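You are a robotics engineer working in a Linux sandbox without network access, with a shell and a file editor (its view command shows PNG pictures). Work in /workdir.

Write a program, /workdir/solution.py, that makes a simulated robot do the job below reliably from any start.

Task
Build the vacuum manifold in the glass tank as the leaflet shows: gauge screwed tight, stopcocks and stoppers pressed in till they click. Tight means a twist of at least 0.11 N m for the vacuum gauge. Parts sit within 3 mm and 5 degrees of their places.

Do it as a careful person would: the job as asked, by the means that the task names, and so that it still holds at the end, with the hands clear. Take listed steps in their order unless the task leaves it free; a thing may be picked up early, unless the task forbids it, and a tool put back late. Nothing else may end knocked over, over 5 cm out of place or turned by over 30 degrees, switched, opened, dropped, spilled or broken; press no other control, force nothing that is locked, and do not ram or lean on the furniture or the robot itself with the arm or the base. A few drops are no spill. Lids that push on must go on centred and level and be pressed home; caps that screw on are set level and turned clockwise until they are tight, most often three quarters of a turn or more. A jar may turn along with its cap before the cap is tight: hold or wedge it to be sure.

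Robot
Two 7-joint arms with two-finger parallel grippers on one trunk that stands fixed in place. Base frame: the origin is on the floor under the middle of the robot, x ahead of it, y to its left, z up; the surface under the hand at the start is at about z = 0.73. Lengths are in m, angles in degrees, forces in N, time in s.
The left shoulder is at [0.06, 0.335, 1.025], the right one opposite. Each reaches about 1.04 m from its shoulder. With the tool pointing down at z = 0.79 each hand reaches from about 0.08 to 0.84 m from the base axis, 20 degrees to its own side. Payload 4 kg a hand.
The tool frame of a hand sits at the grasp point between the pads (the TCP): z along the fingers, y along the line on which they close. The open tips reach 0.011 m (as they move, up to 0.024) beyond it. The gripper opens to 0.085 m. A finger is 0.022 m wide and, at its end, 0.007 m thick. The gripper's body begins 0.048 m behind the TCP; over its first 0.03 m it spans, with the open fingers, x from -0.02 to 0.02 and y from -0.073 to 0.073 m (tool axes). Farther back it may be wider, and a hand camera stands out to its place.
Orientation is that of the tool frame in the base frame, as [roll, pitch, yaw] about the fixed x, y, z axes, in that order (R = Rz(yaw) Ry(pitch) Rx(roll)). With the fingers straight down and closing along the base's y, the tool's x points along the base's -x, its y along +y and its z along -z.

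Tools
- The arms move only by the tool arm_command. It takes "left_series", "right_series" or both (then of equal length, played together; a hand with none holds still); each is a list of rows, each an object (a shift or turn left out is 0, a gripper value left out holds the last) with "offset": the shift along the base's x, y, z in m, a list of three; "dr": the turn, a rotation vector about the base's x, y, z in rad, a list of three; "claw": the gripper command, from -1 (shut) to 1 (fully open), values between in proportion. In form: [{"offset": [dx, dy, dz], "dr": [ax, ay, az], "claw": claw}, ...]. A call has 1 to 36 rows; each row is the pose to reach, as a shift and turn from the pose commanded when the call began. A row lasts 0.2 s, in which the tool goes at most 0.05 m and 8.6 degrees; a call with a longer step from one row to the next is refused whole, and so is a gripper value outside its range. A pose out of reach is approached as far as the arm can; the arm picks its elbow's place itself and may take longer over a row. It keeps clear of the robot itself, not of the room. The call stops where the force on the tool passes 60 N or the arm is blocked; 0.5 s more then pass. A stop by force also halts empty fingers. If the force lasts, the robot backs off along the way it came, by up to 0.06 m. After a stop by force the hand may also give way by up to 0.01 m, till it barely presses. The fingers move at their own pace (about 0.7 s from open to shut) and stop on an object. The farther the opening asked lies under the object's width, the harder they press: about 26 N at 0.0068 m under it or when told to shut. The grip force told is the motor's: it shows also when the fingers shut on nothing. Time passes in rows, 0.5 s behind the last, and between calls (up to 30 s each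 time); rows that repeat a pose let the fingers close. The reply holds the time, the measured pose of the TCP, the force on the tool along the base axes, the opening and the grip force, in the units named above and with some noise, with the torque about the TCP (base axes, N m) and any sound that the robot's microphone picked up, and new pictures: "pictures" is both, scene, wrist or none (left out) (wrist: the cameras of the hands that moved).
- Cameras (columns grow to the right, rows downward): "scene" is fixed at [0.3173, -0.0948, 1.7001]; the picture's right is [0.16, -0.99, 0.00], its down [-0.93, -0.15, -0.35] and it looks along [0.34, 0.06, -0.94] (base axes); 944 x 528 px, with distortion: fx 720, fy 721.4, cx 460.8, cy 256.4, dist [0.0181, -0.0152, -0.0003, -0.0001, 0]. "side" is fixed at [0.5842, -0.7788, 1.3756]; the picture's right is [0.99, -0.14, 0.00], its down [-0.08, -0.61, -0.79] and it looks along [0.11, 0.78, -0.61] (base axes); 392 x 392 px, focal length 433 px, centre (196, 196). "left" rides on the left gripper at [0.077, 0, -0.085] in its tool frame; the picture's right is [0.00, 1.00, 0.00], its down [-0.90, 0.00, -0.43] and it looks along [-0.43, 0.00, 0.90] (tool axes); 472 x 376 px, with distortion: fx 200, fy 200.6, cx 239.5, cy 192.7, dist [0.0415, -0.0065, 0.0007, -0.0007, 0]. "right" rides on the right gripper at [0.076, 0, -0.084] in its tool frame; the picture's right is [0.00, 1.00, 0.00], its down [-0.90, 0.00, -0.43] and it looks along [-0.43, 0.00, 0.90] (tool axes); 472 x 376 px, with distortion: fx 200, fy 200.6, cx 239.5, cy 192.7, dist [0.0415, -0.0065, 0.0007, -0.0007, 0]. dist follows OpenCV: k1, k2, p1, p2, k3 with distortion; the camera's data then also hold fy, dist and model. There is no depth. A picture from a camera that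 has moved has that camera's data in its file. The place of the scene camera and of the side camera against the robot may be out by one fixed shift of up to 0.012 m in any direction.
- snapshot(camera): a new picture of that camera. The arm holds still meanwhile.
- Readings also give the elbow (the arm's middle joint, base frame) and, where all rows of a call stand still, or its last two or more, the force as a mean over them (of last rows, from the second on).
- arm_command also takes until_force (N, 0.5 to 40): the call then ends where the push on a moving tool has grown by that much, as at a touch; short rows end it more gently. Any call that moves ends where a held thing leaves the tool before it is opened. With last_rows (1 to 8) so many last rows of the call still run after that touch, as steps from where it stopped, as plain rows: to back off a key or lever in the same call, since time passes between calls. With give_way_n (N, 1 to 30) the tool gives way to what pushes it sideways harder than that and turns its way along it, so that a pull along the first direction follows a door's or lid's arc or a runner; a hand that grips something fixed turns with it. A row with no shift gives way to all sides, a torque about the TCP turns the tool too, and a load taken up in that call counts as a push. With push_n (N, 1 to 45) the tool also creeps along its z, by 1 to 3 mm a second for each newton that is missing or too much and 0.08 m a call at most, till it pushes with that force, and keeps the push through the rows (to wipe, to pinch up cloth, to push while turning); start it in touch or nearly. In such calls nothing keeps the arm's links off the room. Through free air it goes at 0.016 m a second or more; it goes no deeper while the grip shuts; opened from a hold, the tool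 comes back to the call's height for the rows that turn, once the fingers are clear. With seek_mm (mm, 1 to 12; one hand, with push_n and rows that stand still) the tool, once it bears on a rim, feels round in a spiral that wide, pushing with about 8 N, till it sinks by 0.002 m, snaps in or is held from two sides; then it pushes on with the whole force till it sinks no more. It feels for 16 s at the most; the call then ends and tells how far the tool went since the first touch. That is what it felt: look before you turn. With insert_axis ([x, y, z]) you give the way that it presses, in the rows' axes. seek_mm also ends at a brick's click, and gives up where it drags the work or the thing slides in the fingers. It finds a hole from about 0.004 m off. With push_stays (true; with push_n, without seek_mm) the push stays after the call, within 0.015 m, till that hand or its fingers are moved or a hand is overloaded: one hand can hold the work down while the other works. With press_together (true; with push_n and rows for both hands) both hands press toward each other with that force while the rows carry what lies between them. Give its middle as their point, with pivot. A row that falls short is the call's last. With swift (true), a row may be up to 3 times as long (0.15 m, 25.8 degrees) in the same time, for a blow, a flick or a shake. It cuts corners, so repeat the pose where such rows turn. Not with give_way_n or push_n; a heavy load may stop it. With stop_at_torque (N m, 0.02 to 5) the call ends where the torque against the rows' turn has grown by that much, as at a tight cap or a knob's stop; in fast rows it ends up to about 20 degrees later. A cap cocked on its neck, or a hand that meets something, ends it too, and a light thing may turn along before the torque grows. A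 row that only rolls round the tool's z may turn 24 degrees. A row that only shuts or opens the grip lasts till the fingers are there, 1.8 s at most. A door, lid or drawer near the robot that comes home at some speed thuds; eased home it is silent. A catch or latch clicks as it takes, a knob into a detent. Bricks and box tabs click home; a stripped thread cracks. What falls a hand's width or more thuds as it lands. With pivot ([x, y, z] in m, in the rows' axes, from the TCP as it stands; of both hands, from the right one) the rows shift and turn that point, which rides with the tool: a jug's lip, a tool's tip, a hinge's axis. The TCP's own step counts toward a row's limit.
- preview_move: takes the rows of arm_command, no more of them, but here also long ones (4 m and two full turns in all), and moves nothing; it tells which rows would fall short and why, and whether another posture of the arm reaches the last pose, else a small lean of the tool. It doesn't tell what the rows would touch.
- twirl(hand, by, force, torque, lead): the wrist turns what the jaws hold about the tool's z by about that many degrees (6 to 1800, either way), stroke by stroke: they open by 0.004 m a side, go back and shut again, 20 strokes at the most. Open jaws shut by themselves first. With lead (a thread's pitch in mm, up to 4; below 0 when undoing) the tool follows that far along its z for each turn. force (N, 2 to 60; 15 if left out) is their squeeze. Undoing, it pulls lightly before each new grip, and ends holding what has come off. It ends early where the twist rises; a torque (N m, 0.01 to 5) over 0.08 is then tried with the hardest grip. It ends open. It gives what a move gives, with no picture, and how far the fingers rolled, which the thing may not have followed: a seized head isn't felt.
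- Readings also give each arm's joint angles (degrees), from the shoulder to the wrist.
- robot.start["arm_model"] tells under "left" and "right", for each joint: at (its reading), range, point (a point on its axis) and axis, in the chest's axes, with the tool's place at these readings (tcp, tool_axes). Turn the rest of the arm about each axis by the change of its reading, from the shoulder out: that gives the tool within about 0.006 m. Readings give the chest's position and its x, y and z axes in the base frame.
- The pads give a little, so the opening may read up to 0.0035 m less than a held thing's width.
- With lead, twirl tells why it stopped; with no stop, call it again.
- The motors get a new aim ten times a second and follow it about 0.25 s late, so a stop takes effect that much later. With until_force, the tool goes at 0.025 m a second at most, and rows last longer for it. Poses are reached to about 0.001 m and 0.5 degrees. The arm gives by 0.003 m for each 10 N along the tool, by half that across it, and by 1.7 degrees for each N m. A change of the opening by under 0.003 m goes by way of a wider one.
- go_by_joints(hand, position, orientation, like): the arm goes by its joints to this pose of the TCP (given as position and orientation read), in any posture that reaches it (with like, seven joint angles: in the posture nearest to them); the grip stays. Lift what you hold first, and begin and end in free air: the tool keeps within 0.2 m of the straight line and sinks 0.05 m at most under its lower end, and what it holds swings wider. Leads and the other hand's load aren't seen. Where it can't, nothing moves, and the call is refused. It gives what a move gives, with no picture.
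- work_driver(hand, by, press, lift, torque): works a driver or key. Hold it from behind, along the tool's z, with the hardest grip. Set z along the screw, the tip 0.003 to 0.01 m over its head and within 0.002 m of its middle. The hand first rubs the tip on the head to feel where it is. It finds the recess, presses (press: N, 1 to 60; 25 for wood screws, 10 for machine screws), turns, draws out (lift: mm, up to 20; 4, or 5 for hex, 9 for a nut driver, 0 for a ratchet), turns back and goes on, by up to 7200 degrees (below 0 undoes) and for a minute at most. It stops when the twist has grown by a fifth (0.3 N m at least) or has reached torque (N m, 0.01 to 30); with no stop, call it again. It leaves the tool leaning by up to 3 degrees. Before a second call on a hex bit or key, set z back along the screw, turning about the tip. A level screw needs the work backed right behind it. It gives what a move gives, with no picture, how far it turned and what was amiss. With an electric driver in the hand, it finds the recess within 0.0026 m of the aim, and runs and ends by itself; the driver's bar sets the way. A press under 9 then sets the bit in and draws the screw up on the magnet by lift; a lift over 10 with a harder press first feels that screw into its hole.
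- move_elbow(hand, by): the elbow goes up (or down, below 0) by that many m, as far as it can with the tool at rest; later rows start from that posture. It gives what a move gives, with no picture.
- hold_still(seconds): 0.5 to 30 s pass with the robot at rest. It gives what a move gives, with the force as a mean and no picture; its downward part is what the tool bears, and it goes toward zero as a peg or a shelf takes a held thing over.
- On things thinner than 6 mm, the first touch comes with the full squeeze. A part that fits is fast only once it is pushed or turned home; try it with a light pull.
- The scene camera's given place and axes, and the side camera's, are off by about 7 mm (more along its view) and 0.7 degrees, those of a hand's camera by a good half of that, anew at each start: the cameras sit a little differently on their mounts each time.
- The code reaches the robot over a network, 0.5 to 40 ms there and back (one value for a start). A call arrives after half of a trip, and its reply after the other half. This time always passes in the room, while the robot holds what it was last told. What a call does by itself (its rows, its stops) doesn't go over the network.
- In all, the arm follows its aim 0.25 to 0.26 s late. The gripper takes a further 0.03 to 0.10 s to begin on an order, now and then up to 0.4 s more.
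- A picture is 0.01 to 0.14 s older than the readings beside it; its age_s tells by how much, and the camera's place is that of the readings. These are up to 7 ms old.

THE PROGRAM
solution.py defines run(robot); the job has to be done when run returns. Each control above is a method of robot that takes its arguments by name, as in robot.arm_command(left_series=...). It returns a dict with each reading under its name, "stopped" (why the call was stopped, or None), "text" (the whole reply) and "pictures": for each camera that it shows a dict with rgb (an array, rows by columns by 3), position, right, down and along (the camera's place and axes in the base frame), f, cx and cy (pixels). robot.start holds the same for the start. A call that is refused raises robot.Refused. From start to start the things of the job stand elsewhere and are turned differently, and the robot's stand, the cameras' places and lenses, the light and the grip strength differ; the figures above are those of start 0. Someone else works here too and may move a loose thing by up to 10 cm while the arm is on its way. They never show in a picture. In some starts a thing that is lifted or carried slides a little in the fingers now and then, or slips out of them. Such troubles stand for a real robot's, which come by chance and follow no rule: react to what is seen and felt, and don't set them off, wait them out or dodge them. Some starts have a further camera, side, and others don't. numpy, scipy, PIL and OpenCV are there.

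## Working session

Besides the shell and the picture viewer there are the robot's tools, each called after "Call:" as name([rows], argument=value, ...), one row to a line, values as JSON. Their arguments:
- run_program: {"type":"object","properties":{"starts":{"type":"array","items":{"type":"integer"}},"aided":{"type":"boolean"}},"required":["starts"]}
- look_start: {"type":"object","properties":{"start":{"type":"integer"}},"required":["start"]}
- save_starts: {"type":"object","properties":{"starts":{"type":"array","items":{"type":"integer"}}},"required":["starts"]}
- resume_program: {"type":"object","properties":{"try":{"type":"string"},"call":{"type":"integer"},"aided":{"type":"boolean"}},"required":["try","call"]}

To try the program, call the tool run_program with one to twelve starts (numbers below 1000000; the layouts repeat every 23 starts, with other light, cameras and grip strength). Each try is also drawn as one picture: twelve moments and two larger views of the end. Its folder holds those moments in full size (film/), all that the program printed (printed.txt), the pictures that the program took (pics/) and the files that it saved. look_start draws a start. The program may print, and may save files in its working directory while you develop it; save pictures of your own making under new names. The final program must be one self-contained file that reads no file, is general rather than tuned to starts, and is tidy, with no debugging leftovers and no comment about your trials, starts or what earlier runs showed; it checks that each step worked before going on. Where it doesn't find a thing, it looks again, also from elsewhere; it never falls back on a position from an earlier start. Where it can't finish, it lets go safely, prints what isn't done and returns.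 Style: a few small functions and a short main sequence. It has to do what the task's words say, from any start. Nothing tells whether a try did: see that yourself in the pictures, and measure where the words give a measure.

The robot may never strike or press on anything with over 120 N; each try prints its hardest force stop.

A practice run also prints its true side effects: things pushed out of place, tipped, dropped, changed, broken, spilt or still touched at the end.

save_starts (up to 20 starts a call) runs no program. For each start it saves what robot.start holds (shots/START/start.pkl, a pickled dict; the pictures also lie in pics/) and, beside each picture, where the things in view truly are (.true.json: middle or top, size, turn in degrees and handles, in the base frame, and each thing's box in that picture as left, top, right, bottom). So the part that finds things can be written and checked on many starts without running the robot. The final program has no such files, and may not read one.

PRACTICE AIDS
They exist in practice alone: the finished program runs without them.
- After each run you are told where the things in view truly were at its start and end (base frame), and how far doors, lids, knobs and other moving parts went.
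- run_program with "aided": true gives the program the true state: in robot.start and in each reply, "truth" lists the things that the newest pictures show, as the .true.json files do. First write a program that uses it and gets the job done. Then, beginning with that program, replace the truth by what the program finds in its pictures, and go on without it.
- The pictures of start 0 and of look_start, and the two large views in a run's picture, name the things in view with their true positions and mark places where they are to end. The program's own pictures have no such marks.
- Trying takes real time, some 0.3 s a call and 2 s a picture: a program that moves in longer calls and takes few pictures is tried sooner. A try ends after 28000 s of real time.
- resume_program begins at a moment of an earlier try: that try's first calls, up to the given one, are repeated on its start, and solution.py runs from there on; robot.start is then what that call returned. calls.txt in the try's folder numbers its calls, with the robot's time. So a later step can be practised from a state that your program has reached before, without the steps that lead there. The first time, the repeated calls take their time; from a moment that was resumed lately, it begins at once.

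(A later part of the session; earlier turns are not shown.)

```bash
cd /workdir/runs/045_start55; grep -vE '^\[[0-9]+ [0-9]+\]    [lr] (arm|go_)|snap' log.txt | cut -c1-200 | head -120
```

```text
[173 0] CHECKPOINT 173
[174 0] MOVE gasket [532.1  42.6 735.5] 0 left 1.1 lean 0 open 82 82 to seat
[176 489]    seen * gasket nan was 0.87 [0. 0. 0.] 0.0 T?
[179 518]    seen * gasket 0.0 was 0.87 [0.8 2.5 0. ] 1.0 T?
[179 518] TROUBLE the gasket was not where it had been
[191 526]    found gasket [624.2 141.5 753. ] 31 0.66 [ 91.5 101.6  18.3] T[-0.2 -0.5 -0. ] tilt 31 dyaw 0.5
[191 526]    found stopper [533.5  69.6 739.3] 0 0.83 [0.3 0.2 0. ] T[-0.5  0.4 -0.3] tilt 0
[198 539]   preview right hand would fall short: row 18, 19, 20, 21, 22, 23, 24, 25, 26, 27, 28, 29, 30, 31, 32, 33, 34, 35, 36 (row 18: joint 4 at its end (1 is at the shoulder); short by 0.009 m and
[199 539]   preview right hand would fall short: row 20, 21, 22, 23, 24, 25, 26, 27, 28, 29, 30, 31, 32, 33, 34, 35, 36 (row 20: joint 4 at its end (1 is at the shoulder); short by 0.016 m and 2.0 deg
[202 542]    found gasket [624.2 141.1 752.8] 31 0.76 [-0.  -0.4 -0.2] T[-0.2 -0.1  0.2] tilt 31 dyaw 0.5
[202 542] CHECKPOINT 202
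[203 542] MOVE stopper [533.5  69.6 739.3] 0 left 5.5 lean 0 open 39.8 39.8 to (None, array([451.8,  41. , 730. ]), 0)
[206 556]    seen * stopper 0.88 was 0.83 [-0.3 -0.2  0. ] 0.0 T[-0.2  0.6 -0.3] tilt 0
[208 560]    seen * stopper 0.77 was 0.83 [-0.2 -0.2  0. ] 0.0 T[-0.1  0.8 -0.3] tilt 0
[218 570]    hold stopper 0.78 change [ 0.1 -0.   0.1] [ 0. -0.  0.] was T[1.  0.6 0.4] tilt 0 is T[1.  0.7 0.5] tilt 0
[220 574]    hold stopper 0.82 change [ 0. -0.  0.] [0.  0.1 0. ] was T[0.8 0.8 0.9] tilt 1 is T[0.8 0.8 0.9] tilt 1
[221 576]    aim stopper [451.8  41.  730. ] 0
[223 578]    left -0.1 off [-0.   0.5] 0
[227 581] MOVE green [758.9 199.1 764.9] 0 left 8.2 lean 8 open 41.4 41.4 to ('tube stand', array([708.1, 198. , 733.5]), 0)
[229 590]    seen * green 0.67 was 0.74 [0.2 0.2 0. ] 0.0 T[-0.1 -0.3  0.1] tilt 0
[231 592]    seen * green 0.69 was 0.74 [ 0.1 -0.2  0. ] 0.0 T[-0.3 -0.2  0.1] tilt 0
[237 599]    hold green 0.49 slid 0.5 0.7  change [0.1 0.  0.1] [-0.  -0.1  0. ] was T[-0.1  0.1  0.3] tilt 0 is T[-0.2  0.3  0.4] tilt 0
[237 599]    seen * tube stand 0.76 was 0.65 [0.2 0.5 0. ] -0.0 
[239 602]    hold green 0.77 change [ 0.2 -0.   0. ] [-0.   0.1  0. ] was T[-0.1  0.  -0. ] tilt 0 is T[-0.2  0.1 -0. ] tilt 0
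[239 602]    seen * tube stand 0.75 was 0.65 [-0.5  0.3  0. ] 0.0 
[240 604]    aim green [707.8 198.8 733.5] 0
[245 609]    dab 0 [0.3 1.2 1.6] [0.  0.1 0.1]
[248 612]    dab 1 [0.1 0.  1.8] [-0.2 -0.3  0.1]
[251 616]    dab 2 [ 0.3 -0.5  1.6] [0.  0.1 0.1]
[256 621]    dab 3 [-0.2 -0.5  1.6] [0.  0.1 0.1]
[260 625]    dab 4 [-0.7  0.4  1.9] [-0.  -0.1  0.2]
[264 630]    dab 5 [ 1.5 -0.3  1.8] [-0.  -0.1  0.2]
[266 632]    dab 6 [-1.2 -0.9  1.7] [-0.  -0.1 -0.3]
[269 635]    dab 7 [ 1.  -0.4  1.8] [-0.1 -0.2 -0.3]
[274 641]    dab 8 [-0.4  1.2  1.8] [ 0.  -0.2 -0.3]
[278 646]    dab 9 [-0.3 -0.8 -4.7] [0.2 0.3 0.2]
[280 649]    left 0.3 off [1.4 0.1] 0
[284 652] MOVE green [707.8 198.8 768.4] 0 left 6.8 lean 0 open 41.4 41.4 to ('tube stand', array([651.8, 198.8, 733.5]), 0)
[286 658]    seen  gasket 0.22 was 0.76 [ 0.7 -2.8 -0.3] 3.6 T[-11.2  13.8  -1.4] tilt 27 dyaw -16.0
[286 658]    seen * green 0.78 was 0.74 [0.4 0.6 0. ] 0.0 T[-0.2 -0.4  0.6] tilt 0
[288 660]    seen  gasket 0.2 was 0.76 [ 0.3 -4.2 -0.7] 2.0 T[-10.9  15.3  -1. ] tilt 27 dyaw -14.3
[288 660]    seen * green 0.79 was 0.74 [0.  0.2 0. ] 0.0 T[-0.2 -0.6  0.6] tilt 0
[288 660] TROUBLE the gasket was not where it had been
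[306 676]    found gasket [614.4 152.  750.1] 27 0.7 [-9.2 10.6 -2.9] T[-0.4 -0.   0.9] tilt 27 dyaw 0.4
[316 690]   preview right hand would fall short: row 19, 20, 21, 22, 23, 24, 25, 26, 27, 28, 29, 30, 31, 32, 33, 34, 35, 36 (row 19: joint 4 at its end (1 is at the shoulder); short by 0.027 m and 3.0
[317 690]   preview right hand would fall short: row 17, 18, 19, 20, 21, 22, 23, 24, 25, 26, 27, 28, 29, 30, 31, 32, 33, 34, 35, 36 (row 17: joint 4 at its end (1 is at the shoulder); short by 0.016 m
[318 690]   preview right hand would fall short: row 20, 21, 22, 23, 24, 25, 26, 27, 28, 29, 30, 31, 32, 33, 34, 35, 36 (row 20: joint 4 at its end (1 is at the shoulder); short by 0.027 m and 3.0 deg
[318 690]    found gasket [614.4 151.9 749.9] 27 0.74 [ 0.1 -0.1 -0.2] T[-0.4  0.1  1.1] tilt 27 dyaw 0.6
[318 690] CHECKPOINT 318
[319 690] MOVE gasket [614.4 151.9 749.9] 27 left 12.5 lean 0 open 82 82 to seat
[322 702]    seen * gasket 0.91 was 0.74 [-0.3  0.2 -0.1] 0.0 T[-0.1 -0.2  1.2] tilt 27 dyaw 0.5
[324 704]    seen * gasket 0.8 was 0.74 [ 0.2 -0.4  0.2] -0.1 T[-0.2  0.2  1. ] tilt 27 dyaw 0.6
[334 722]    hold gasket 0.66 change [ 0.   0.  -0.3] [ 0.  -0.3 -0.4] was T[ 0.3 -0.4  1.5] tilt 1 dyaw 0.7 is T[ 0.3 -0.4  1.2] tilt 1 dyaw 0.3
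[334 722]    seen * tank 0.71 was 0.9 [0.1 0.3 0. ] -0.0 T[-0.1  0.4  0. ] tilt 0 dyaw 0.6
[341 735]    aim gasket [662.1  27.6 820. ] 0
[343 741]    edge [-0.2  0.9 -4.9] [-0.2 -0.3 -0.1]
[345 744]    left -0.2 off [ 0.2 -0.6] 0
[348 747]    placed gasket 0.71 True [ 0.5 -0.2  0. ] [0.  0.  0.1] T[ 0.4 -0.4 -0.5] tilt 0 dyaw 0.5
[348 747] CHECKPOINT 348
[349 747]   preview left hand would fall short: row 14, 15, 16, 17, 18, 19, 20, 21, 22, 23, 24, 25, 26 (row 14: the arm would meet the other arm; short by 0.024 m and 13.0 degrees; another posture of 
[351 751]   preview right hand would fall short: row 10, 11, 12, 13, 14, 15, 16, 17, 18, 19, 20, 21, 22, 23, 24, 25, 26, 27, 28, 29, 30, 31, 32, 33, 34, 35, 36 (row 10: joint 4 at its end (1 is at the
[352 751]   preview right hand would fall short: row 5, 6, 7, 8, 9, 10, 11, 12, 13, 14, 15, 16, 17, 18, 19, 20, 21, 22, 23, 24, 25, 26, 27, 28, 29, 30, 31, 32, 33, 34, 35, 36 (row 5: joint 4, 7 at its
[353 751]   preview right hand would fall short: row 9, 10, 11, 12, 13, 14, 15, 16, 17, 18, 19, 20, 21, 22, 23, 24, 25, 26, 27, 28, 29, 30, 31, 32, 33, 34, 35, 36 (row 9: joint 4 at its end (1 is at t
[354 751]   preview right hand would fall short: row 6, 7, 8, 9, 10, 11, 12, 13, 14, 15, 16, 17, 18, 19, 20, 21, 22, 23, 24, 25, 26, 27, 28, 29, 30, 31, 32, 33, 34, 35, 36 (row 6: joint 7 at its end (
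[355 751]   preview right hand would fall short: row 11, 12, 13, 14, 15, 16, 17, 18, 19, 20, 21, 22, 23, 24, 25, 26, 27, 28, 29, 30, 31, 32, 33, 34, 35, 36 (row 11: joint 4 at its end (1 is at the sho
[356 751] MOVE stopcock [ 461.8 -157.2  746.5] 0 left 7.9 lean 8 open 36.5 36.5 to ('parts stand', array([ 640.4, -144.2,  736.7]), 0)
[358 761]    seen * stopcock 0.96 was 0.8 [1.  0.1 0. ] -0.2 T[-0.8 -0.1 -0.5] tilt 0 dyaw 0.0
[360 764]    seen * stopcock 0.93 was 0.8 [-1.1 -0.3  0. ] -1.0 T[ 0.4  0.2 -0.5] tilt 0 dyaw 1.0
[368 773] TROUBLE the left hand was stopped on its way
[370 778]    hold stopcock 0.81 change [-0. -0.  0.] [ 0.3 -0.1 -1.8] was T[0.3 0.4 0.4] tilt 1 dyaw 0.7 is T[0.2 0.3 0.4] tilt 1 dyaw -1.1
[370 778]    seen * parts stand 0.75 was 0.76 [0.3 0.8 0. ] 0.0 
[372 781]    hold stopcock 0.73 change [-0. -0.  0.] [-0.  -0.2  0.1] was T[-0.   0.8 -0.1] tilt 1 dyaw -1.1 is T[-0.   0.8 -0. ] tilt 1 dyaw -1.0
[372 781]    seen * parts stand 0.7 was 0.76 [-0.5 -0.4  0. ] -0.1 
[373 783]    aim stopcock [ 640.3 -143.8  736.7] 0
[375 786]    dab 0 [ 0.7  0.5 -0. ] [-0.2 -0.1  0.1]
[377 789]    dab 1 [ 0.3 -0.2 -3.6] [-0.3 -0.1 -0. ]
[378 791]    left 0.2 off [-0.1 -0. ] 0
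[382 794]   preview left hand would fall short: row 7, 8, 9, 10, 11, 12, 13, 14, 15, 16, 17, 18, 19, 20, 21, 22, 23, 24 (row 7: the arm would meet the other arm; short by 0.005 m and 1.0 degrees; anot
[385 802]   preview right hand would fall short: row 8, 9, 10, 11, 12, 13, 14, 15, 16, 17, 18, 19, 20, 21, 22, 23, 24, 25, 26, 27, 28, 29, 30, 31, 32, 33, 34, 35, 36 (row 8: joint 4 at its end (1 is a
[386 802]   preview right hand would fall short: row 5, 6, 7, 8, 9, 10, 11, 12, 13, 14, 15, 16, 17, 18, 19, 20, 21, 22, 23, 24, 25, 26, 27, 28, 29, 30, 31, 32, 33, 34, 35, 36 (row 5: joint 4, 7 at its
[387 802]   preview right hand would fall short: row 6, 7, 8, 9, 10, 11, 12, 13, 14, 15, 16, 17, 18, 19, 20, 21, 22, 23, 24, 25, 26, 27, 28, 29, 30, 31, 32, 33, 34, 35, 36 (row 6: joint 4 at its end (
[388 802]   preview right hand would fall short: row 7, 8, 9, 10, 11, 12, 13, 14, 15, 16, 17, 18, 19, 20, 21, 22, 23, 24, 25, 26, 27, 28, 29, 30, 31, 32, 33, 34, 35, 36 (row 7: joint 4 at its end (1 i
[389 802]   preview right hand would fall short: row 9, 10, 11, 12, 13, 14, 15, 16, 17, 18, 19, 20, 21, 22, 23, 24, 25, 26, 27, 28, 29, 30, 31, 32, 33, 34, 35, 36 (row 9: joint 4 at its end (1 is at t
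[390 802]   preview right hand would fall short: row 5, 6, 7, 8, 9, 10, 11, 12, 13, 14, 15, 16, 17, 18, 19, 20, 21, 22, 23, 24, 25, 26, 27, 28, 29, 30, 31, 32, 33, 34, 35, 36 (row 5: joint 4 at its en
[391 802]   preview right hand would fall short: row 6, 7, 8, 9, 10, 11, 12, 13, 14, 15, 16, 17, 18, 19, 20, 21, 22, 23, 24, 25, 26, 27, 28, 29, 30, 31, 32, 33, 34, 35, 36 (row 6: joint 4 at its end (
[392 802]   preview right hand would fall short: row 6, 7, 8, 9, 10, 11, 12, 13, 14, 15, 16, 17, 18, 19, 20, 21, 22, 23, 24, 25, 26, 27, 28, 29, 30, 31, 32, 33, 34, 35, 36 (row 6: joint 4 at its end (
[393 802]   preview right hand would fall short: row 7, 8, 9, 10, 11, 12, 13, 14, 15, 16, 17, 18, 19, 20, 21, 22, 23, 24, 25, 26, 27, 28, 29, 30, 31, 32, 33, 34, 35, 36 (row 7: joint 4 at its end (1 i
[394 802]   preview right hand would fall short: row 9, 10, 11, 12, 13, 14, 15, 16, 17, 18, 19, 20, 21, 22, 23, 24, 25, 26, 27, 28, 29, 30, 31, 32, 33, 34, 35, 36 (row 9: joint 4 at its end (1 is at t
[395 802]   preview right hand would fall short: row 5, 6, 7, 8, 9, 10, 11, 12, 13, 14, 15, 16, 17, 18, 19, 20, 21, 22, 23, 24, 25, 26, 27, 28, 29, 30, 31, 32, 33, 34, 35, 36 (row 5: joint 4 at its en
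[396 802]   preview right hand would fall short: row 6, 7, 8, 9, 10, 11, 12, 13, 14, 15, 16, 17, 18, 19, 20, 21, 22, 23, 24, 25, 26, 27, 28, 29, 30, 31, 32, 33, 34, 35, 36 (row 6: joint 4 at its end (
[396 802] TROUBLE there is no way to move the stopper aside
[397 802]   preview right hand would fall short: row 18, 19, 20, 21, 22, 23, 24, 25, 26, 27 (row 18: joint 4 at its end (1 is at the shoulder); short by 0.009 m and 1.0 degrees; no clear posture reach
[398 802]   preview right hand would fall short: row 18, 19, 20, 21, 22, 23, 24, 25, 26, 27 (row 18: joint 4 at its end (1 is at the shoulder); short by 0.024 m and 1.0 degrees; no clear posture reach
[399 802]   preview right hand would fall short: row 21, 22, 23, 24, 25, 26, 27 (row 21: joint 4 at its end (1 is at the shoulder); short by 0.006 m and 0.0 degrees; no clear posture reaches the last 
[400 802]   preview right hand would fall short: row 14, 15, 16, 17, 18, 19, 20, 21, 22, 23, 24, 25, 26, 27, 28, 29 (row 14: joint 4 at its end (1 is at the shoulder); short by 0.009 m and 0.0 degrees
[401 802]   preview right hand would fall short: row 16, 17, 18, 19, 20, 21, 22, 23, 24, 25, 26, 27, 28, 29, 30 (row 16: joint 4 at its end (1 is at the shoulder); short by 0.008 m and 1.0 degrees; no
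[402 802]   preview right hand would fall short: row 15, 16, 17, 18, 19, 20, 21, 22, 23, 24, 25, 26, 27, 28, 29 (row 15: joint 4 at its end (1 is at the shoulder); short by 0.023 m and 2.0 degrees; no
[403 802]   preview right hand would fall short: row 20, 21, 22, 23, 24, 25, 26, 27, 28 (row 20: joint 4, 7 at its end (1 is at the shoulder); short by 0.013 m and 1.0 degrees; no clear posture reache
[404 802]   preview right hand would fall short: row 12, 13, 14, 15, 16, 17, 18, 19, 20, 21, 22, 23, 24, 25, 26, 27, 28, 29, 30 (row 12: joint 4 at its end (1 is at the shoulder); short by 0.016 m and
[404 802] CHECKPOINT 404
[405 802]   preview left hand would fall short: row 21, 22, 23, 24, 25, 26, 27, 28, 29, 30 (row 21: the arm would meet the other arm; short by 0.04 m and 5.0 degrees; another posture of the arm reache
[406 802]   preview right hand would fall short: row 12, 13, 14, 15, 16, 17, 18, 19, 20, 21, 22, 23, 24, 25, 26, 27, 28, 29, 30, 31, 32, 33, 34, 35, 36 (row 12: joint 4 at its end (1 is at the shoulde
[407 802]   preview right hand would fall short: row 5, 6, 7, 8, 9, 10, 11, 12, 13, 14, 15, 16, 17, 18, 19, 20, 21, 22, 23, 24, 25, 26, 27, 28, 29, 30, 31, 32, 33, 34, 35, 36 (row 5: joint 4, 7 at its
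[408 802]   preview right hand would fall short: row 6, 7, 8, 9, 10, 11, 12, 13, 14, 15, 16, 17, 18, 19, 20, 21, 22, 23, 24, 25, 26, 27, 28, 29, 30, 31, 32, 33, 34, 35, 36 (row 6: joint 4 at its end (
[409 802]   preview right hand would fall short: row 7, 8, 9, 10, 11, 12, 13, 14, 15, 16, 17, 18, 19, 20, 21, 22, 23, 24, 25, 26, 27, 28, 29, 30, 31, 32, 33, 34, 35, 36 (row 7: joint 4 at its end (1 i
[410 802]   preview right hand would fall short: row 9, 10, 11, 12, 13, 14, 15, 16, 17, 18, 19, 20, 21, 22, 23, 24, 25, 26, 27, 28, 29, 30, 31, 32, 33, 34, 35, 36 (row 9: joint 4 at its end (1 is at t
[411 802]   preview right hand would fall short: row 5, 6, 7, 8, 9, 10, 11, 12, 13, 14, 15, 16, 17, 18, 19, 20, 21, 22, 23, 24, 25, 26, 27, 28, 29, 30, 31, 32, 33, 34, 35, 36 (row 5: joint 4 at its en
[412 802]   preview right hand would fall short: row 6, 7, 8, 9, 10, 11, 12, 13, 14, 15, 16, 17, 18, 19, 20, 21, 22, 23, 24, 25, 26, 27, 28, 29, 30, 31, 32, 33, 34, 35, 36 (row 6: joint 4 at its end (
[413 802]   preview right hand would fall short: row 6, 7, 8, 9, 10, 11, 12, 13, 14, 15, 16, 17, 18, 19, 20, 21, 22, 23, 24, 25, 26, 27, 28, 29, 30, 31, 32, 33, 34, 35, 36 (row 6: joint 4 at its end (
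[414 802]   preview right hand would fall short: row 7, 8, 9, 10, 11, 12, 13, 14, 15, 16, 17, 18, 19, 20, 21, 22, 23, 24, 25, 26, 27, 28, 29, 30, 31, 32, 33, 34, 35, 36 (row 7: joint 4 at its end (1 i
[415 802]   preview right hand would fall short: row 9, 10, 11, 12, 13, 14, 15, 16, 17, 18, 19, 20, 21, 22, 23, 24, 25, 26, 27, 28, 29, 30, 31, 32, 33, 34, 35, 36 (row 9: joint 4 at its end (1 is at t
[416 802]   preview right hand would fall short: row 5, 6, 7, 8, 9, 10, 11, 12, 13, 14, 15, 16, 17, 18, 19, 20, 21, 22, 23, 24, 25, 26, 27, 28, 29, 30, 31, 32, 33, 34, 35, 36 (row 5: joint 4 at its en
[417 802]   preview right hand would fall short: row 6, 7, 8, 9, 10, 11, 12, 13, 14, 15, 16, 17, 18, 19, 20, 21, 22, 23, 24, 25, 26, 27, 28, 29, 30, 31, 32, 33, 34, 35, 36 (row 6: joint 4 at its end (
[417 802] TROUBLE there is no way to move the stopper aside
[418 802]   preview right hand would fall short: row 18, 19, 20, 21, 22, 23, 24, 25, 26, 27 (row 18: joint 4 at its end (1 is at the shoulder); short by 0.009 m and 1.0 degrees; no clear posture reach
[419 802]   preview right hand would fall short: row 18, 19, 20, 21, 22, 23, 24, 25, 26, 27 (row 18: joint 4 at its end (1 is at the shoulder); short by 0.024 m and 1.0 degrees; no clear posture reach
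[420 802]   preview right hand would fall short: row 21, 22, 23, 24, 25, 26, 27 (row 21: joint 4 at its end (1 is at the shoulder); short by 0.006 m and 0.0 degrees; no clear posture reaches the last 
[421 802]   preview right hand would fall short: row 14, 15, 16, 17, 18, 19, 20, 21, 22, 23, 24, 25, 26, 27, 28, 29 (row 14: joint 4 at its end (1 is at the shoulder); short by 0.009 m and 0.0 degrees
[422 802]   preview right hand would fall short: row 16, 17, 18, 19, 20, 21, 22, 23, 24, 25, 26, 27, 28, 29, 30 (row 16: joint 4 at its end (1 is at the shoulder); short by 0.008 m and 1.0 degrees; no
[423 802]   preview right hand would fall short: row 15, 16, 17, 18, 19, 20, 21, 22, 23, 24, 25, 26, 27, 28, 29 (row 15: joint 4 at its end (1 is at the shoulder); short by 0.023 m and 2.0 degrees; no
```

View /workdir/runs/045_start55/film.png

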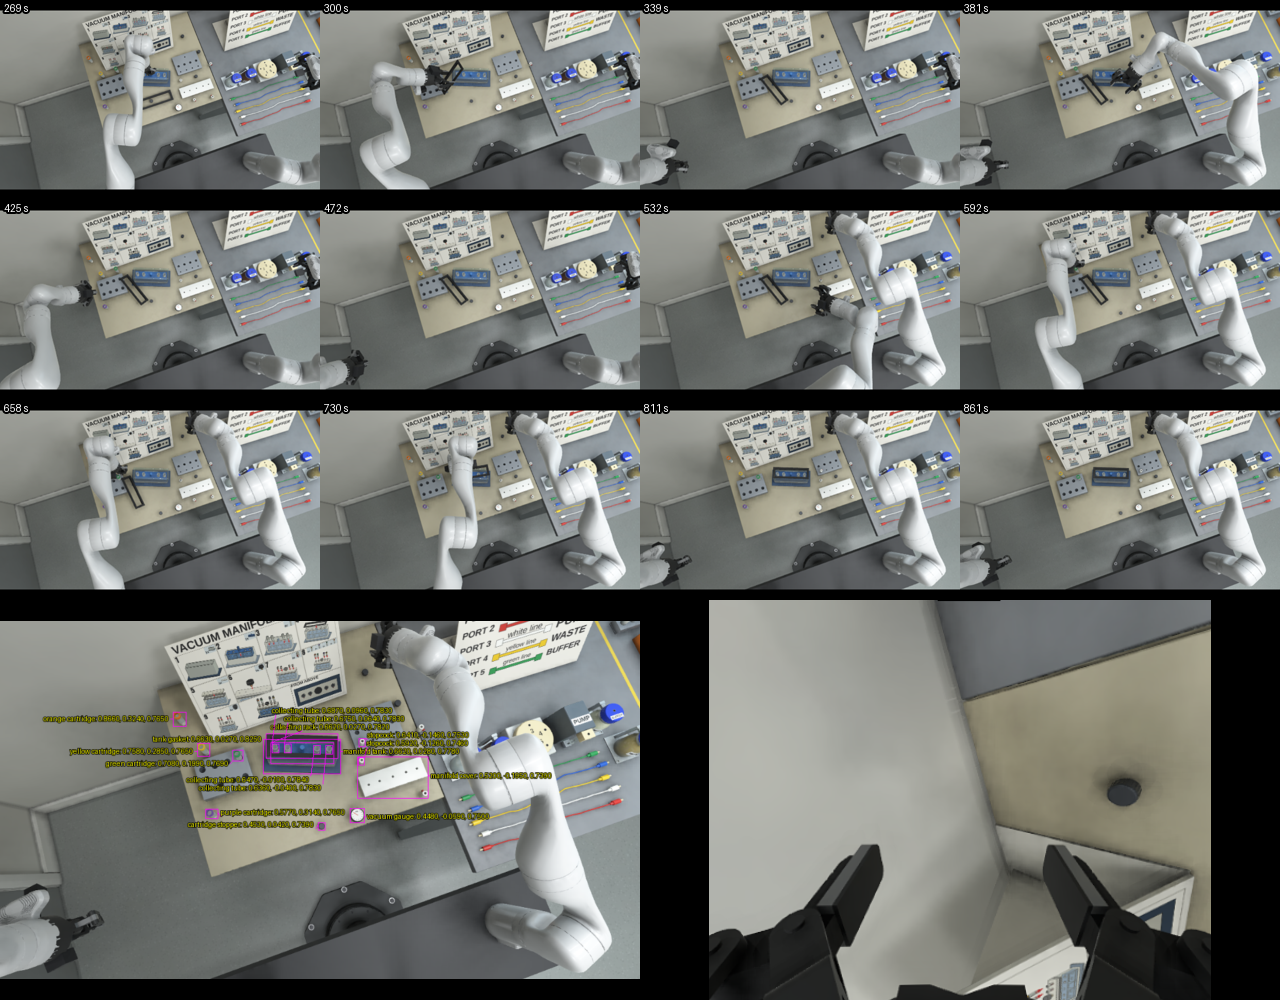

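```bash
cd /workdir/runs/045_start55; grep -E '^\[[0-9]+ [0-9]+\]    r |REFUSED' log.txt | cut -c1-330 | head -30; awk -F'[][ ]' '$2>=176 && $2<=204' log.txt | cut -c1-220
```

```text
[176 489]   snap 0 left
[176 489]    seen * gasket nan was 0.87 [0. 0. 0.] 0.0 T?
[177 504]    l arm 18 until_force=7 p [421.4 236.4 900.3] w 82.3 F [0.1, -0.2, 0.7] Mz -0.02 q [  0  21 -17 111   6  49  29] el 1.42
[178 518]    l arm 17 until_force=7 p [533.5  43.3 768.8] w 82.3 F [0.2, -0.5, -0.2] Mz 0.01 q [ 19  52 -22  82  23  49  41] el 1.28
[179 518]   snap 1 left
[179 518]    seen * gasket 0.0 was 0.87 [0.8 2.5 0. ] 1.0 T?
[179 518] TROUBLE the gasket was not where it had been
[181 520]    l arm 5 p [527.2  72.7 870.7] w 82.3 F [0.0, 0.4, 0.2] Mz 0.01
[182 520]   snap 2 left
[184 522]    l arm 7 p [530.3 110.5 859.6] w 82.5 F [0.3, -1.1, -0.6] Mz -0.05
[185 522]   snap 3 left
[187 523]    l arm 3 p [587.4 106.9 851.8] w 82.1 F [0.6, -0.2, 0.5] Mz 0.02
[188 523]   snap 4 left
[190 526]    l arm 9 p [494.8 -41.8 864.8] w 82.3 F [-0.9, 0.6, -0.9] Mz 0.03 q [68 50 10 81 42 62 19] el 1.29
[191 526]   snap 5 left
[191 526]    found gasket [624.2 141.5 753. ] 31 0.66 [ 91.5 101.6  18.3] T[-0.2 -0.5 -0. ] tilt 31 dyaw 0.5
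[191 526]    found stopper [533.5  69.6 739.3] 0 0.83 [0.3 0.2 0. ] T[-0.5  0.4 -0.3] tilt 0
[193 534]    l arm 8 p [626.1 184.6 859.5] w 82.1 F [0.0, 0.2, 0.9] Mz -0.04
[194 534]   snap 6 left
[196 539]    l arm 20 p [614.1 177.8 866. ] w 82.1 F [0.8, -0.2, 0.7] Mz 0.0 q [-10  50  -5  82 -47  62 -17] el 1.3
[197 539]   snap 7 left
[198 539]   preview right hand would fall short: row 18, 19, 20, 21, 22, 23, 24, 25, 26, 27, 28, 29, 30, 31, 32, 33, 34, 35, 36 (row 18: joint 4 at its end (1 is at the shoulder); short by 0.009 m and 1.0 degrees; no cle
[199 539]   preview right hand would fall short: row 20, 21, 22, 23, 24, 25, 26, 27, 28, 29, 30, 31, 32, 33, 34, 35, 36 (row 20: joint 4 at its end (1 is at the shoulder); short by 0.016 m and 2.0 degrees; no clear postu
[201 542]    l arm 9 p [557.  159.8 859.7] w 82.1 F [0.4, 0.4, -0.1] Mz -0.01 q [ -2  46   4  92 -54  65 -69] el 1.31
[202 542]   snap 8 left
[202 542]    found gasket [624.2 141.1 752.8] 31 0.76 [-0.  -0.4 -0.2] T[-0.2 -0.1  0.2] tilt 31 dyaw 0.5
[202 542] CHECKPOINT 202
[203 542] MOVE stopper [533.5  69.6 739.3] 0 left 5.5 lean 0 open 39.8 39.8 to (None, array([451.8,  41. , 730. ]), 0)
[204 552]    l arm 17 p [544.4 111.8 861.3] w 39.6 F [-0.6, -0.5, -0.1] Mz -0.02 q [  4  39 -12  91 -17  47  17] el 1.35
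```

```bash
cd /workdir; cat src/a_head.py src/b_model.py
```

```text
"""Build the vacuum manifold. Lengths are in mm, angles in degrees, poses are 4 x 4 matrices."""
import contextlib
import copy
import functools
import itertools
import re
from collections import Counter, namedtuple

import cv2
import numpy as np
from numpy.linalg import inv
from scipy import ndimage
from scipy.optimize import least_squares
from scipy.spatial import KDTree
from scipy.spatial.transform import Rotation, Slerp

X, Y, Z = np.eye(3)
HANDS = {'left': 1, 'right': -1}


# ---------------------------------------------------------------- geometry

def norm(v):
    return np.linalg.norm(v, axis=-1)


def unit(v):
    return np.asarray(v, float) / np.maximum(norm(v), 1e-9)[..., None]


def turn(vector):
    return Rotation.from_rotvec(vector, degrees=True).as_matrix()


def turn_of(matrix):
    return Rotation.from_matrix(matrix).as_rotvec(degrees=True)


def frame(place=(0, 0, 0), axes=np.eye(3)):
    pose = np.zeros((*np.broadcast_shapes(np.shape(place)[:-1], np.shape(axes)[:-2]), 4, 4))
    pose[..., :3, :3], pose[..., :3, 3], pose[..., 3, 3] = axes, place, 1
    return pose


def shifted(pose, by):
    return frame(by) @ pose


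def turned(pose, vector, about):
    return frame(about, turn(vector)) @ shifted(pose, -np.asarray(about))


def apply(pose, points):
    place = pose[..., None, :3, 3] if np.ndim(points) > 1 else pose[..., :3, 3]
    return points @ np.swapaxes(pose[..., :3, :3], -1, -2) + place


def local(pose, points):
    return apply(inv(pose), points)


def tilt(pose):
    return np.degrees(np.arccos(np.clip(pose[..., 2, 2], -1, 1)))


def gap(a, b):
    """The shift and the turn that lead from pose a to pose b."""
    return b[..., :3, 3] - a[..., :3, 3], turn_of(b[..., :3, :3] @ np.swapaxes(a[..., :3, :3], -1, -2))


def ramp(value, low, high):
    return np.clip((value - low) / (high - low), 0, 1)


def bearing(v):
    return np.degrees(np.arctan2(v[..., 1], v[..., 0]))


def heading(degrees):
    a = np.radians(degrees)
    return np.stack([np.cos(a), np.sin(a), 0 * a], -1)


def spread(low, high, step):
    return np.linspace(low, high, int(np.ceil(abs(high - low) / step)) + 1)


def batches(items, size=500):
    return np.array_split(items, len(items) // size + 1)


def lattice(*ranges):
    return np.stack(np.meshgrid(*ranges, indexing='ij'), -1).reshape(-1, len(ranges))


# ---------------------------------------------------------------- shapes of the parts

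Solid = namedtuple('Solid', 'round middle half colour')
UNSEEN = ('glass', 'bevel')
CLEAR = (*UNSEEN, 'tube')
DIRECTIONS = unit(heading(np.arange(300) * 137.5) + Z * np.tan(np.arcsin(np.linspace(-0.997, 0.997, 300)))[:, None])


def rod(width, low, high, colour):
    return Solid(True, Z * (low + high) / 2, np.array([width, width, high - low]) / 2, colour)


def block(length, width, low, high, colour, x=0, y=0):
    return Solid(False, np.array([x, y, (low + high) / 2]), np.array([length, width, high - low]) / 2, colour)


def walls(length, width, thick, low, high, colour):
    return [part for s in (-1, 1) for part in (
        block(length, thick, low, high, colour, y=s * (width - thick) / 2),
        block(thick, width, low, high, colour, x=s * (length - thick) / 2))]


def distance_to(solid, points):
    out = np.abs(points - solid.middle)
    if solid.round:
        out = np.stack([norm(out[..., :2]), out[..., 2]], -1) - solid.half[1:]
    else:
        out = out - solid.half
    return norm(np.maximum(out, 0)) + np.minimum(out.max(-1), 0)


def ray_hit(solid, origin, rays):
    """How far along each ray it enters the solid; infinite for a miss."""
    o, d = origin - solid.middle, np.where(np.abs(rays) < 1e-9, 1e-9, rays)
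    enter, leave = (-np.sign(d) * solid.half - o) / d, (np.sign(d) * solid.half - o) / d
    enter, leave = enter.max(-1), leave.min(-1)
    if solid.round:
        a, b = np.sum(d[:, :2] ** 2, -1), d[:, :2] @ o[:2]
        root = np.sqrt(np.maximum(b * b - a * (o[:2] @ o[:2] - solid.half[0] ** 2), 0))
        enter, leave = np.maximum(enter, (-b - root) / a), np.minimum(leave, (-b + root) / a)
    return np.where((enter < leave) & (enter > 0), enter, np.inf)


def ring(radius, step):
    return heading(np.linspace(0, 360, max(8, int(6.3 * radius / step)), endpoint=False))


def edges_of(solid, step):
    """Rows of a point on an edge and the outward normals of the two faces that meet there."""
    if solid.round:
        return [(solid.middle + out * solid.half + Z * s * solid.half, out, Z * s)
                for s in (-1, 1) for out in ring(solid.half[0], step)]
    rows = []
    for (a, b, along), s, t in itertools.product(((X, Y, Z), (Y, Z, X), (Z, X, Y)), (-1, 1), (-1, 1)):
        for u in spread(-1, 1, step / (solid.half @ along))[1:-1]:
            rows.append((solid.middle + (s * a + t * b + u * along) * solid.half, s * a, t * b))
    return rows


def skin_of(solid, step):
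    """Rows of a point on the surface and the outward normal there."""
    if solid.round:
        sides = [(solid.middle + (out + Z * u) * solid.half, out) for out in ring(solid.half[0], step)
                 for u in spread(-1, 1, step / solid.half[2])]
        return sides + [(solid.middle + (out * r + Z * s) * solid.half, Z * s) for s in (-1, 1)
                        for r in spread(0, 1, step / solid.half[0])[1:] for out in ring(r * solid.half[0], step)]
    cells = lattice(*[spread(-1, 1, step / half) for half in solid.half])
    return [(solid.middle + cell * solid.half, out) for out in np.r_[np.eye(3), -np.eye(3)]
            for cell in cells[cells @ out > 0.999]]


class Shape:
    """Solids stacked along z from the foot, and holes (x, y, z, width) that show as circles."""

    def __init__(self, solids, holes=()):
        self.solids, self.holes = solids, np.reshape(holes, (-1, 4))
        self.opaque = [s for s in solids if s.colour not in CLEAR]
        self.height = max(s.middle[2] + s.half[2] for s in solids)
        self.middle = Z * self.height / 2
        self.radius = max(norm(np.abs(s.middle - self.middle) + s.half * [1, not s.round, 1]) for s in solids)
        self.small = self.radius < 50
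        drawn = [s for s in solids if s.colour not in UNSEEN]
        point, a, b = np.moveaxis([row for s in drawn for row in edges_of(s, 2 if self.small else 5)], 1, 0)
        real = self.outside(point + (a - b) * 0.2, drawn) & self.outside(point + (b - a) * 0.2, drawn)
        rims = [(hole[:3] + out * hole[3] / 2, np.cross(Z, out)) for hole in self.holes for out in ring(hole[3] / 2, 3)]
        self.edges = np.concatenate([np.stack([point, np.cross(a, b)], 1)[real], np.reshape(rims, (-1, 2, 3))])
        rows = [(s.colour, *row) for s in solids for row in skin_of(s, 2.5 if self.small else 4)]
        colours, point, out = map(np.array, zip(*rows))
        bare = self.outside(point + out * 0.2, solids)
        self.skin, self.normals, self.colours = point[bare], out[bare], colours[bare]
        telling = ~np.isin(self.colours, (*UNSEEN, 'frit'))
        for hole in self.holes:
            telling &= (norm(self.skin[:, :2] - hole[:2]) > hole[3] / 2 + 0.5) | (self.skin[:, 2] < hole[2] - 0.1)
        some = np.random.default_rng(0).permutation(np.flatnonzero(telling))[:300]
        self.patches, self.patch_normals, self.patch_colours = self.skin[some], self.normals[some], self.colours[some]

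    @staticmethod
    def outside(points, solids):
        return np.all([distance_to(s, points) > 0 for s in solids], 0)

    def facing(self):
        """For each of DIRECTIONS, how much of each patch shows from there."""
        return np.array([np.maximum(self.patch_normals @ way, 0) * ~hidden(way * 400, self.patches, [Thing('', frame(), self)])
                         for way in DIRECTIONS])

    def outline(self, eye):
        """Points and directions of the edges, with the flanks of round solids as seen from the eye."""
        side = unit(np.cross(Z, eye))
        flanks = [(s.middle + (side * sign + Z * u) * s.half, Z) for s in self.solids if s.round
                  for sign in (-1, 1) for u in spread(-1, 1, 2 / s.half[2])[1:-1]]
        return np.moveaxis(np.concatenate([self.edges, np.reshape(flanks, (-1, 2, 3))]), 1, 0)


def cartridge(colour):
    return Shape([rod(5.6, 0, 11.2, 'tube'), rod(14, 10, 11.2, 'bevel'), rod(16, 11.2, 27.5, 'frit'),
                  rod(16, 27.5, 61.5, 'tube'), rod(19.2, 61.5, 69.8, colour)], [(0, 0, 69.8, 12.4)])


PORTS = (-73, -40, 40, 73)
STAND_ROW = (-54, -18, 18, 54)
STANDS = {'tube stand': 3.5, 'parts stand': 6.7}
CARTRIDGES = ('orange', 'green', 'purple', 'yellow')
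SHAPES = {
    'tank': Shape([block(220, 96, 0, 4, 'navy'), *walls(190, 60, 7, 4, 96, 'glass')]),
    'rack': Shape([block(173, 42.4, 0, 46, 'blue'), rod(14, 46, 79.5, 'blue')], [(x, 0, 46, 16.7) for x in PORTS]),
    'gasket': Shape([*walls(190, 60, 10.5, 6, 11, 'dark'), *walls(175, 45, 3, 0, 6, 'dark')]),
    'cover': Shape([block(190, 60, 5, 18, 'white'), block(167, 37, 0, 5, 'white')],
                   [(x, 0, 18, 6) for x in (0, *PORTS)]),
    'tube stand': Shape([block(148.5, 112, 0, 27, 'grey')], [(x, y, 27, 17) for y in (-28, 28) for x in STAND_ROW]),
    'parts stand': Shape([block(148.5, 111, 0, 15, 'grey')],
                         [(x, y, 15, d) for y, d in ((-4.2, 12.6), (-39.2, 6)) for x in STAND_ROW] + [(0, 38, 15, 6)]),
    'tube': Shape([rod(12, 0, 4.5, 'bevel'), rod(16, 4.5, 75, 'tube')]),
    'gauge': Shape([rod(5.6, 0, 8, 'brass'), rod(13.2, 8, 20, 'brass'), rod(32, 20, 23.3, 'dark'),
                    rod(37.7, 23.3, 39.6, 'dark'), rod(33.8, 39.6, 40, 'white')]),
    'stopcock': Shape([rod(5.6, 0, 9, 'milky'), rod(14.5, 9, 33, 'milky'), block(3.5, 7, 11.8, 22.2, 'red', y=-9.2)],
                      [(0, 0, 33, 6.6)]),
    'stopper': Shape([rod(10.4, 0, 1.3, 'bevel'), rod(11, 1.3, 8.2, 'dark'), rod(16, 7, 8.2, 'bevel'), rod(17.7, 8.2, 18.6, 'dark')]),
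    **{colour: cartridge(colour) for colour in CARTRIDGES},
}


class Hull:
    """A shape that is only ever in the way: its solids and points on them."""
    small, holes = False, ()

    def __init__(self, solids, steps):
        self.solids = self.opaque = solids
        skin = np.array([point for s, step in zip(solids, steps) for point, _ in skin_of(s, step)])
        self.skin = np.unique(skin[np.min([distance_to(s, skin) for s in solids], 0) > -0.1].round(1), axis=0)
        self.middle = (self.skin.min(0) + self.skin.max(0)) / 2
        self.radius = norm(self.skin - self.middle).max()


def fingertip(opening):
    """How far the tips reach beyond the tool's origin."""
    return np.sqrt(57.5 ** 2 - (opening / 2 - 5.7) ** 2) - 33


@functools.cache
def hand_shape(opening):
    tip = fingertip(opening)
    fingers = [block(width, thick, tip - 38, tip - back, 'hand', y=side * (opening + thick) / 2)
               for width, thick, back in ((22, 7.5, 0), (16, 13, 7), (28, 22, 30)) for side in (-1, 1)]
    body = [block(40, opening + 66, tip - 60, tip - 36, 'hand'), block(40, max(132, opening + 62), -101, tip - 55, 'hand'),
            block(24, 40, -120, -79, 'hand', x=-47), block(39, 30, -115, -80, 'hand', x=81.5),
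            block(88, 92, -166, -141, 'hand', x=44), rod(76, -141, -95, 'hand'), rod(94, -360, -141, 'hand')]
    return Hull(fingers + body, [4] * 6 + [8] + [10] * 3 + [14, 14, 20])


class Thing:
    score, exact, inspected, seat = 1, True, False, None

    def __init__(self, kind, pose, shape=None):
        self.kind, self.pose, self.shape = kind, pose, shape or SHAPES[kind]

    @property
    def base(self):
        """The thing that this one has been fitted to."""
        return self.seat and self.seat.footing

    @property
    def skin(self):
        return apply(self.pose, self.shape.skin)

    @property
    def middle(self):
        return apply(self.pose, self.shape.middle)

    def hits(self, eye, rays, solids):
        """For each of these solids, how far from the eye each ray enters it."""
        eye, rays = local(self.pose, eye), rays @ self.pose[:3, :3]
        return np.reshape([ray_hit(s, eye, rays) for s in solids], (len(solids), len(rays)))


def hidden(eye, points, things):
    """Which of the points the things hide from the eye."""
    rays, far = unit(points - eye), norm(points - eye)
    result = np.zeros(len(points), bool)
    for thing in things:
        near = norm(np.cross(rays, thing.middle - eye)) < thing.shape.radius
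        if near.any():
            result[near] |= (thing.hits(eye, rays[near], thing.shape.opaque) < far[near] - 0.7).any(0)
    return result


MARKS = {'gauge': [('white', Z * 40, 32), ('dark', Z * 30, 36), ('brass', Z * 11, 12)],
         'stopcock': [('milky', Z * 21, 14), ('red', [0, -10, 17], 7)],
         'stopper': [('dark', Z * 12, 18)], 'tube': [('tube', Z * 37, 18)],
         **{colour: [(colour, Z * 66, 16)] for colour in CARTRIDGES}}
ROLLS = {'rack': (0, 90, -90), 'gasket': (0, 180), 'cover': (0, 180)}
TABLE = 730


def spins(kind, step=15):
    """The turns about its own axis at which a part looks different."""
    return frame(axes=turn(np.outer(range(0, 360 if kind == 'stopcock' else 1, step), Z)))


def set_down(kind, axes):
    return frame(Z * -(SHAPES[kind].skin @ axes[2]).min(), axes)


@functools.cache
def resting_poses(kind):
    """The ways in which a small part can rest on a level surface at z = 0."""
    poses = [set_down(kind, turn(X * lean) @ spin[:3, :3]) for lean in (0, 180) for spin in spins(kind)]
    rolls = (0, 70, 125, 180, 235, 290) if kind == 'stopcock' else (0,)
    for lean, roll, angle in itertools.product((65, 90) if kind == 'gauge' else (90,), rolls, range(0, 360, 15)):
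        poses.append(set_down(kind, turn(Z * angle) @ turn(X * lean) @ turn(Z * roll)))
    return poses


def homes(stand, kind, play=10):
    """The poses, in the stand's frame, in which such a part can stand in its holes with at most this play."""
    skin, poses = SHAPES[kind].skin, []
    for x, y, top, width in stand.shape.holes if stand.kind in STANDS else ():
        out = norm(skin[:, :2]) * 2
        stem = skin[out > width, 2].min(initial=top)
        if stem > 3 and width - out[skin[:, 2] < stem].max() < play:
            poses.append(frame((x, y, max(top - stem, STANDS[stand.kind]))))
    return poses


def family(kind):
    return 'cartridge' if kind in CARTRIDGES else kind


def support(point, things):
    """The height of the surface under a point."""
    falls = [t.hits(point + Z * 5, -Z[None], t.shape.opaque).min(initial=np.inf) for t in things
             if not t.shape.small and t.kind != 'leaflet']
    return max(TABLE, point[2] + 5 - min(falls, default=np.inf))


def overlap(a, b):
    """Whether a takes up room that b has, leaving aside b's holes."""
    if norm(a.middle - b.middle) > a.shape.radius + b.shape.radius:
        return False
    points = local(b.pose, apply(a.pose, a.shape.skin - a.shape.normals * 2))
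    inside = np.min([distance_to(s, points) for s in b.shape.solids], 0) < 0
    for hole in b.shape.holes[:0 if b.shape.small else None]:
        inside &= norm(points[:, :2] - hole[:2]) > hole[3] / 2 + 1
    return inside.mean() > 0.06


def motions(shifts=(), turns=()):
    """Rows of a shift and a turn: the ways in which a fit may move a thing, each as long as is usual for it."""
    return np.array([[*shift, 0, 0, 0] for shift in shifts] + [[0, 0, 0, *turning] for turning in turns], float)


def slack_of(thing):
    """The motions of a thing that rests where it is."""
    axis = thing.pose[:3, 2]
    spin = axis * 15 * (thing.kind == 'stopcock' or not thing.shape.small)
    if not thing.shape.small and tilt(thing.pose) > 0.01:
        return motions([X * 10, Y * 10, Z * 4], [X * 5, Y * 5, Z * 15])
    if abs(axis[2]) > 0.99:
        return motions([X * 10, Y * 10], [spin])
    return motions([X * 10, Y * 10, Z], [Z * 20, np.cross(Z, axis) * 8, spin])
```

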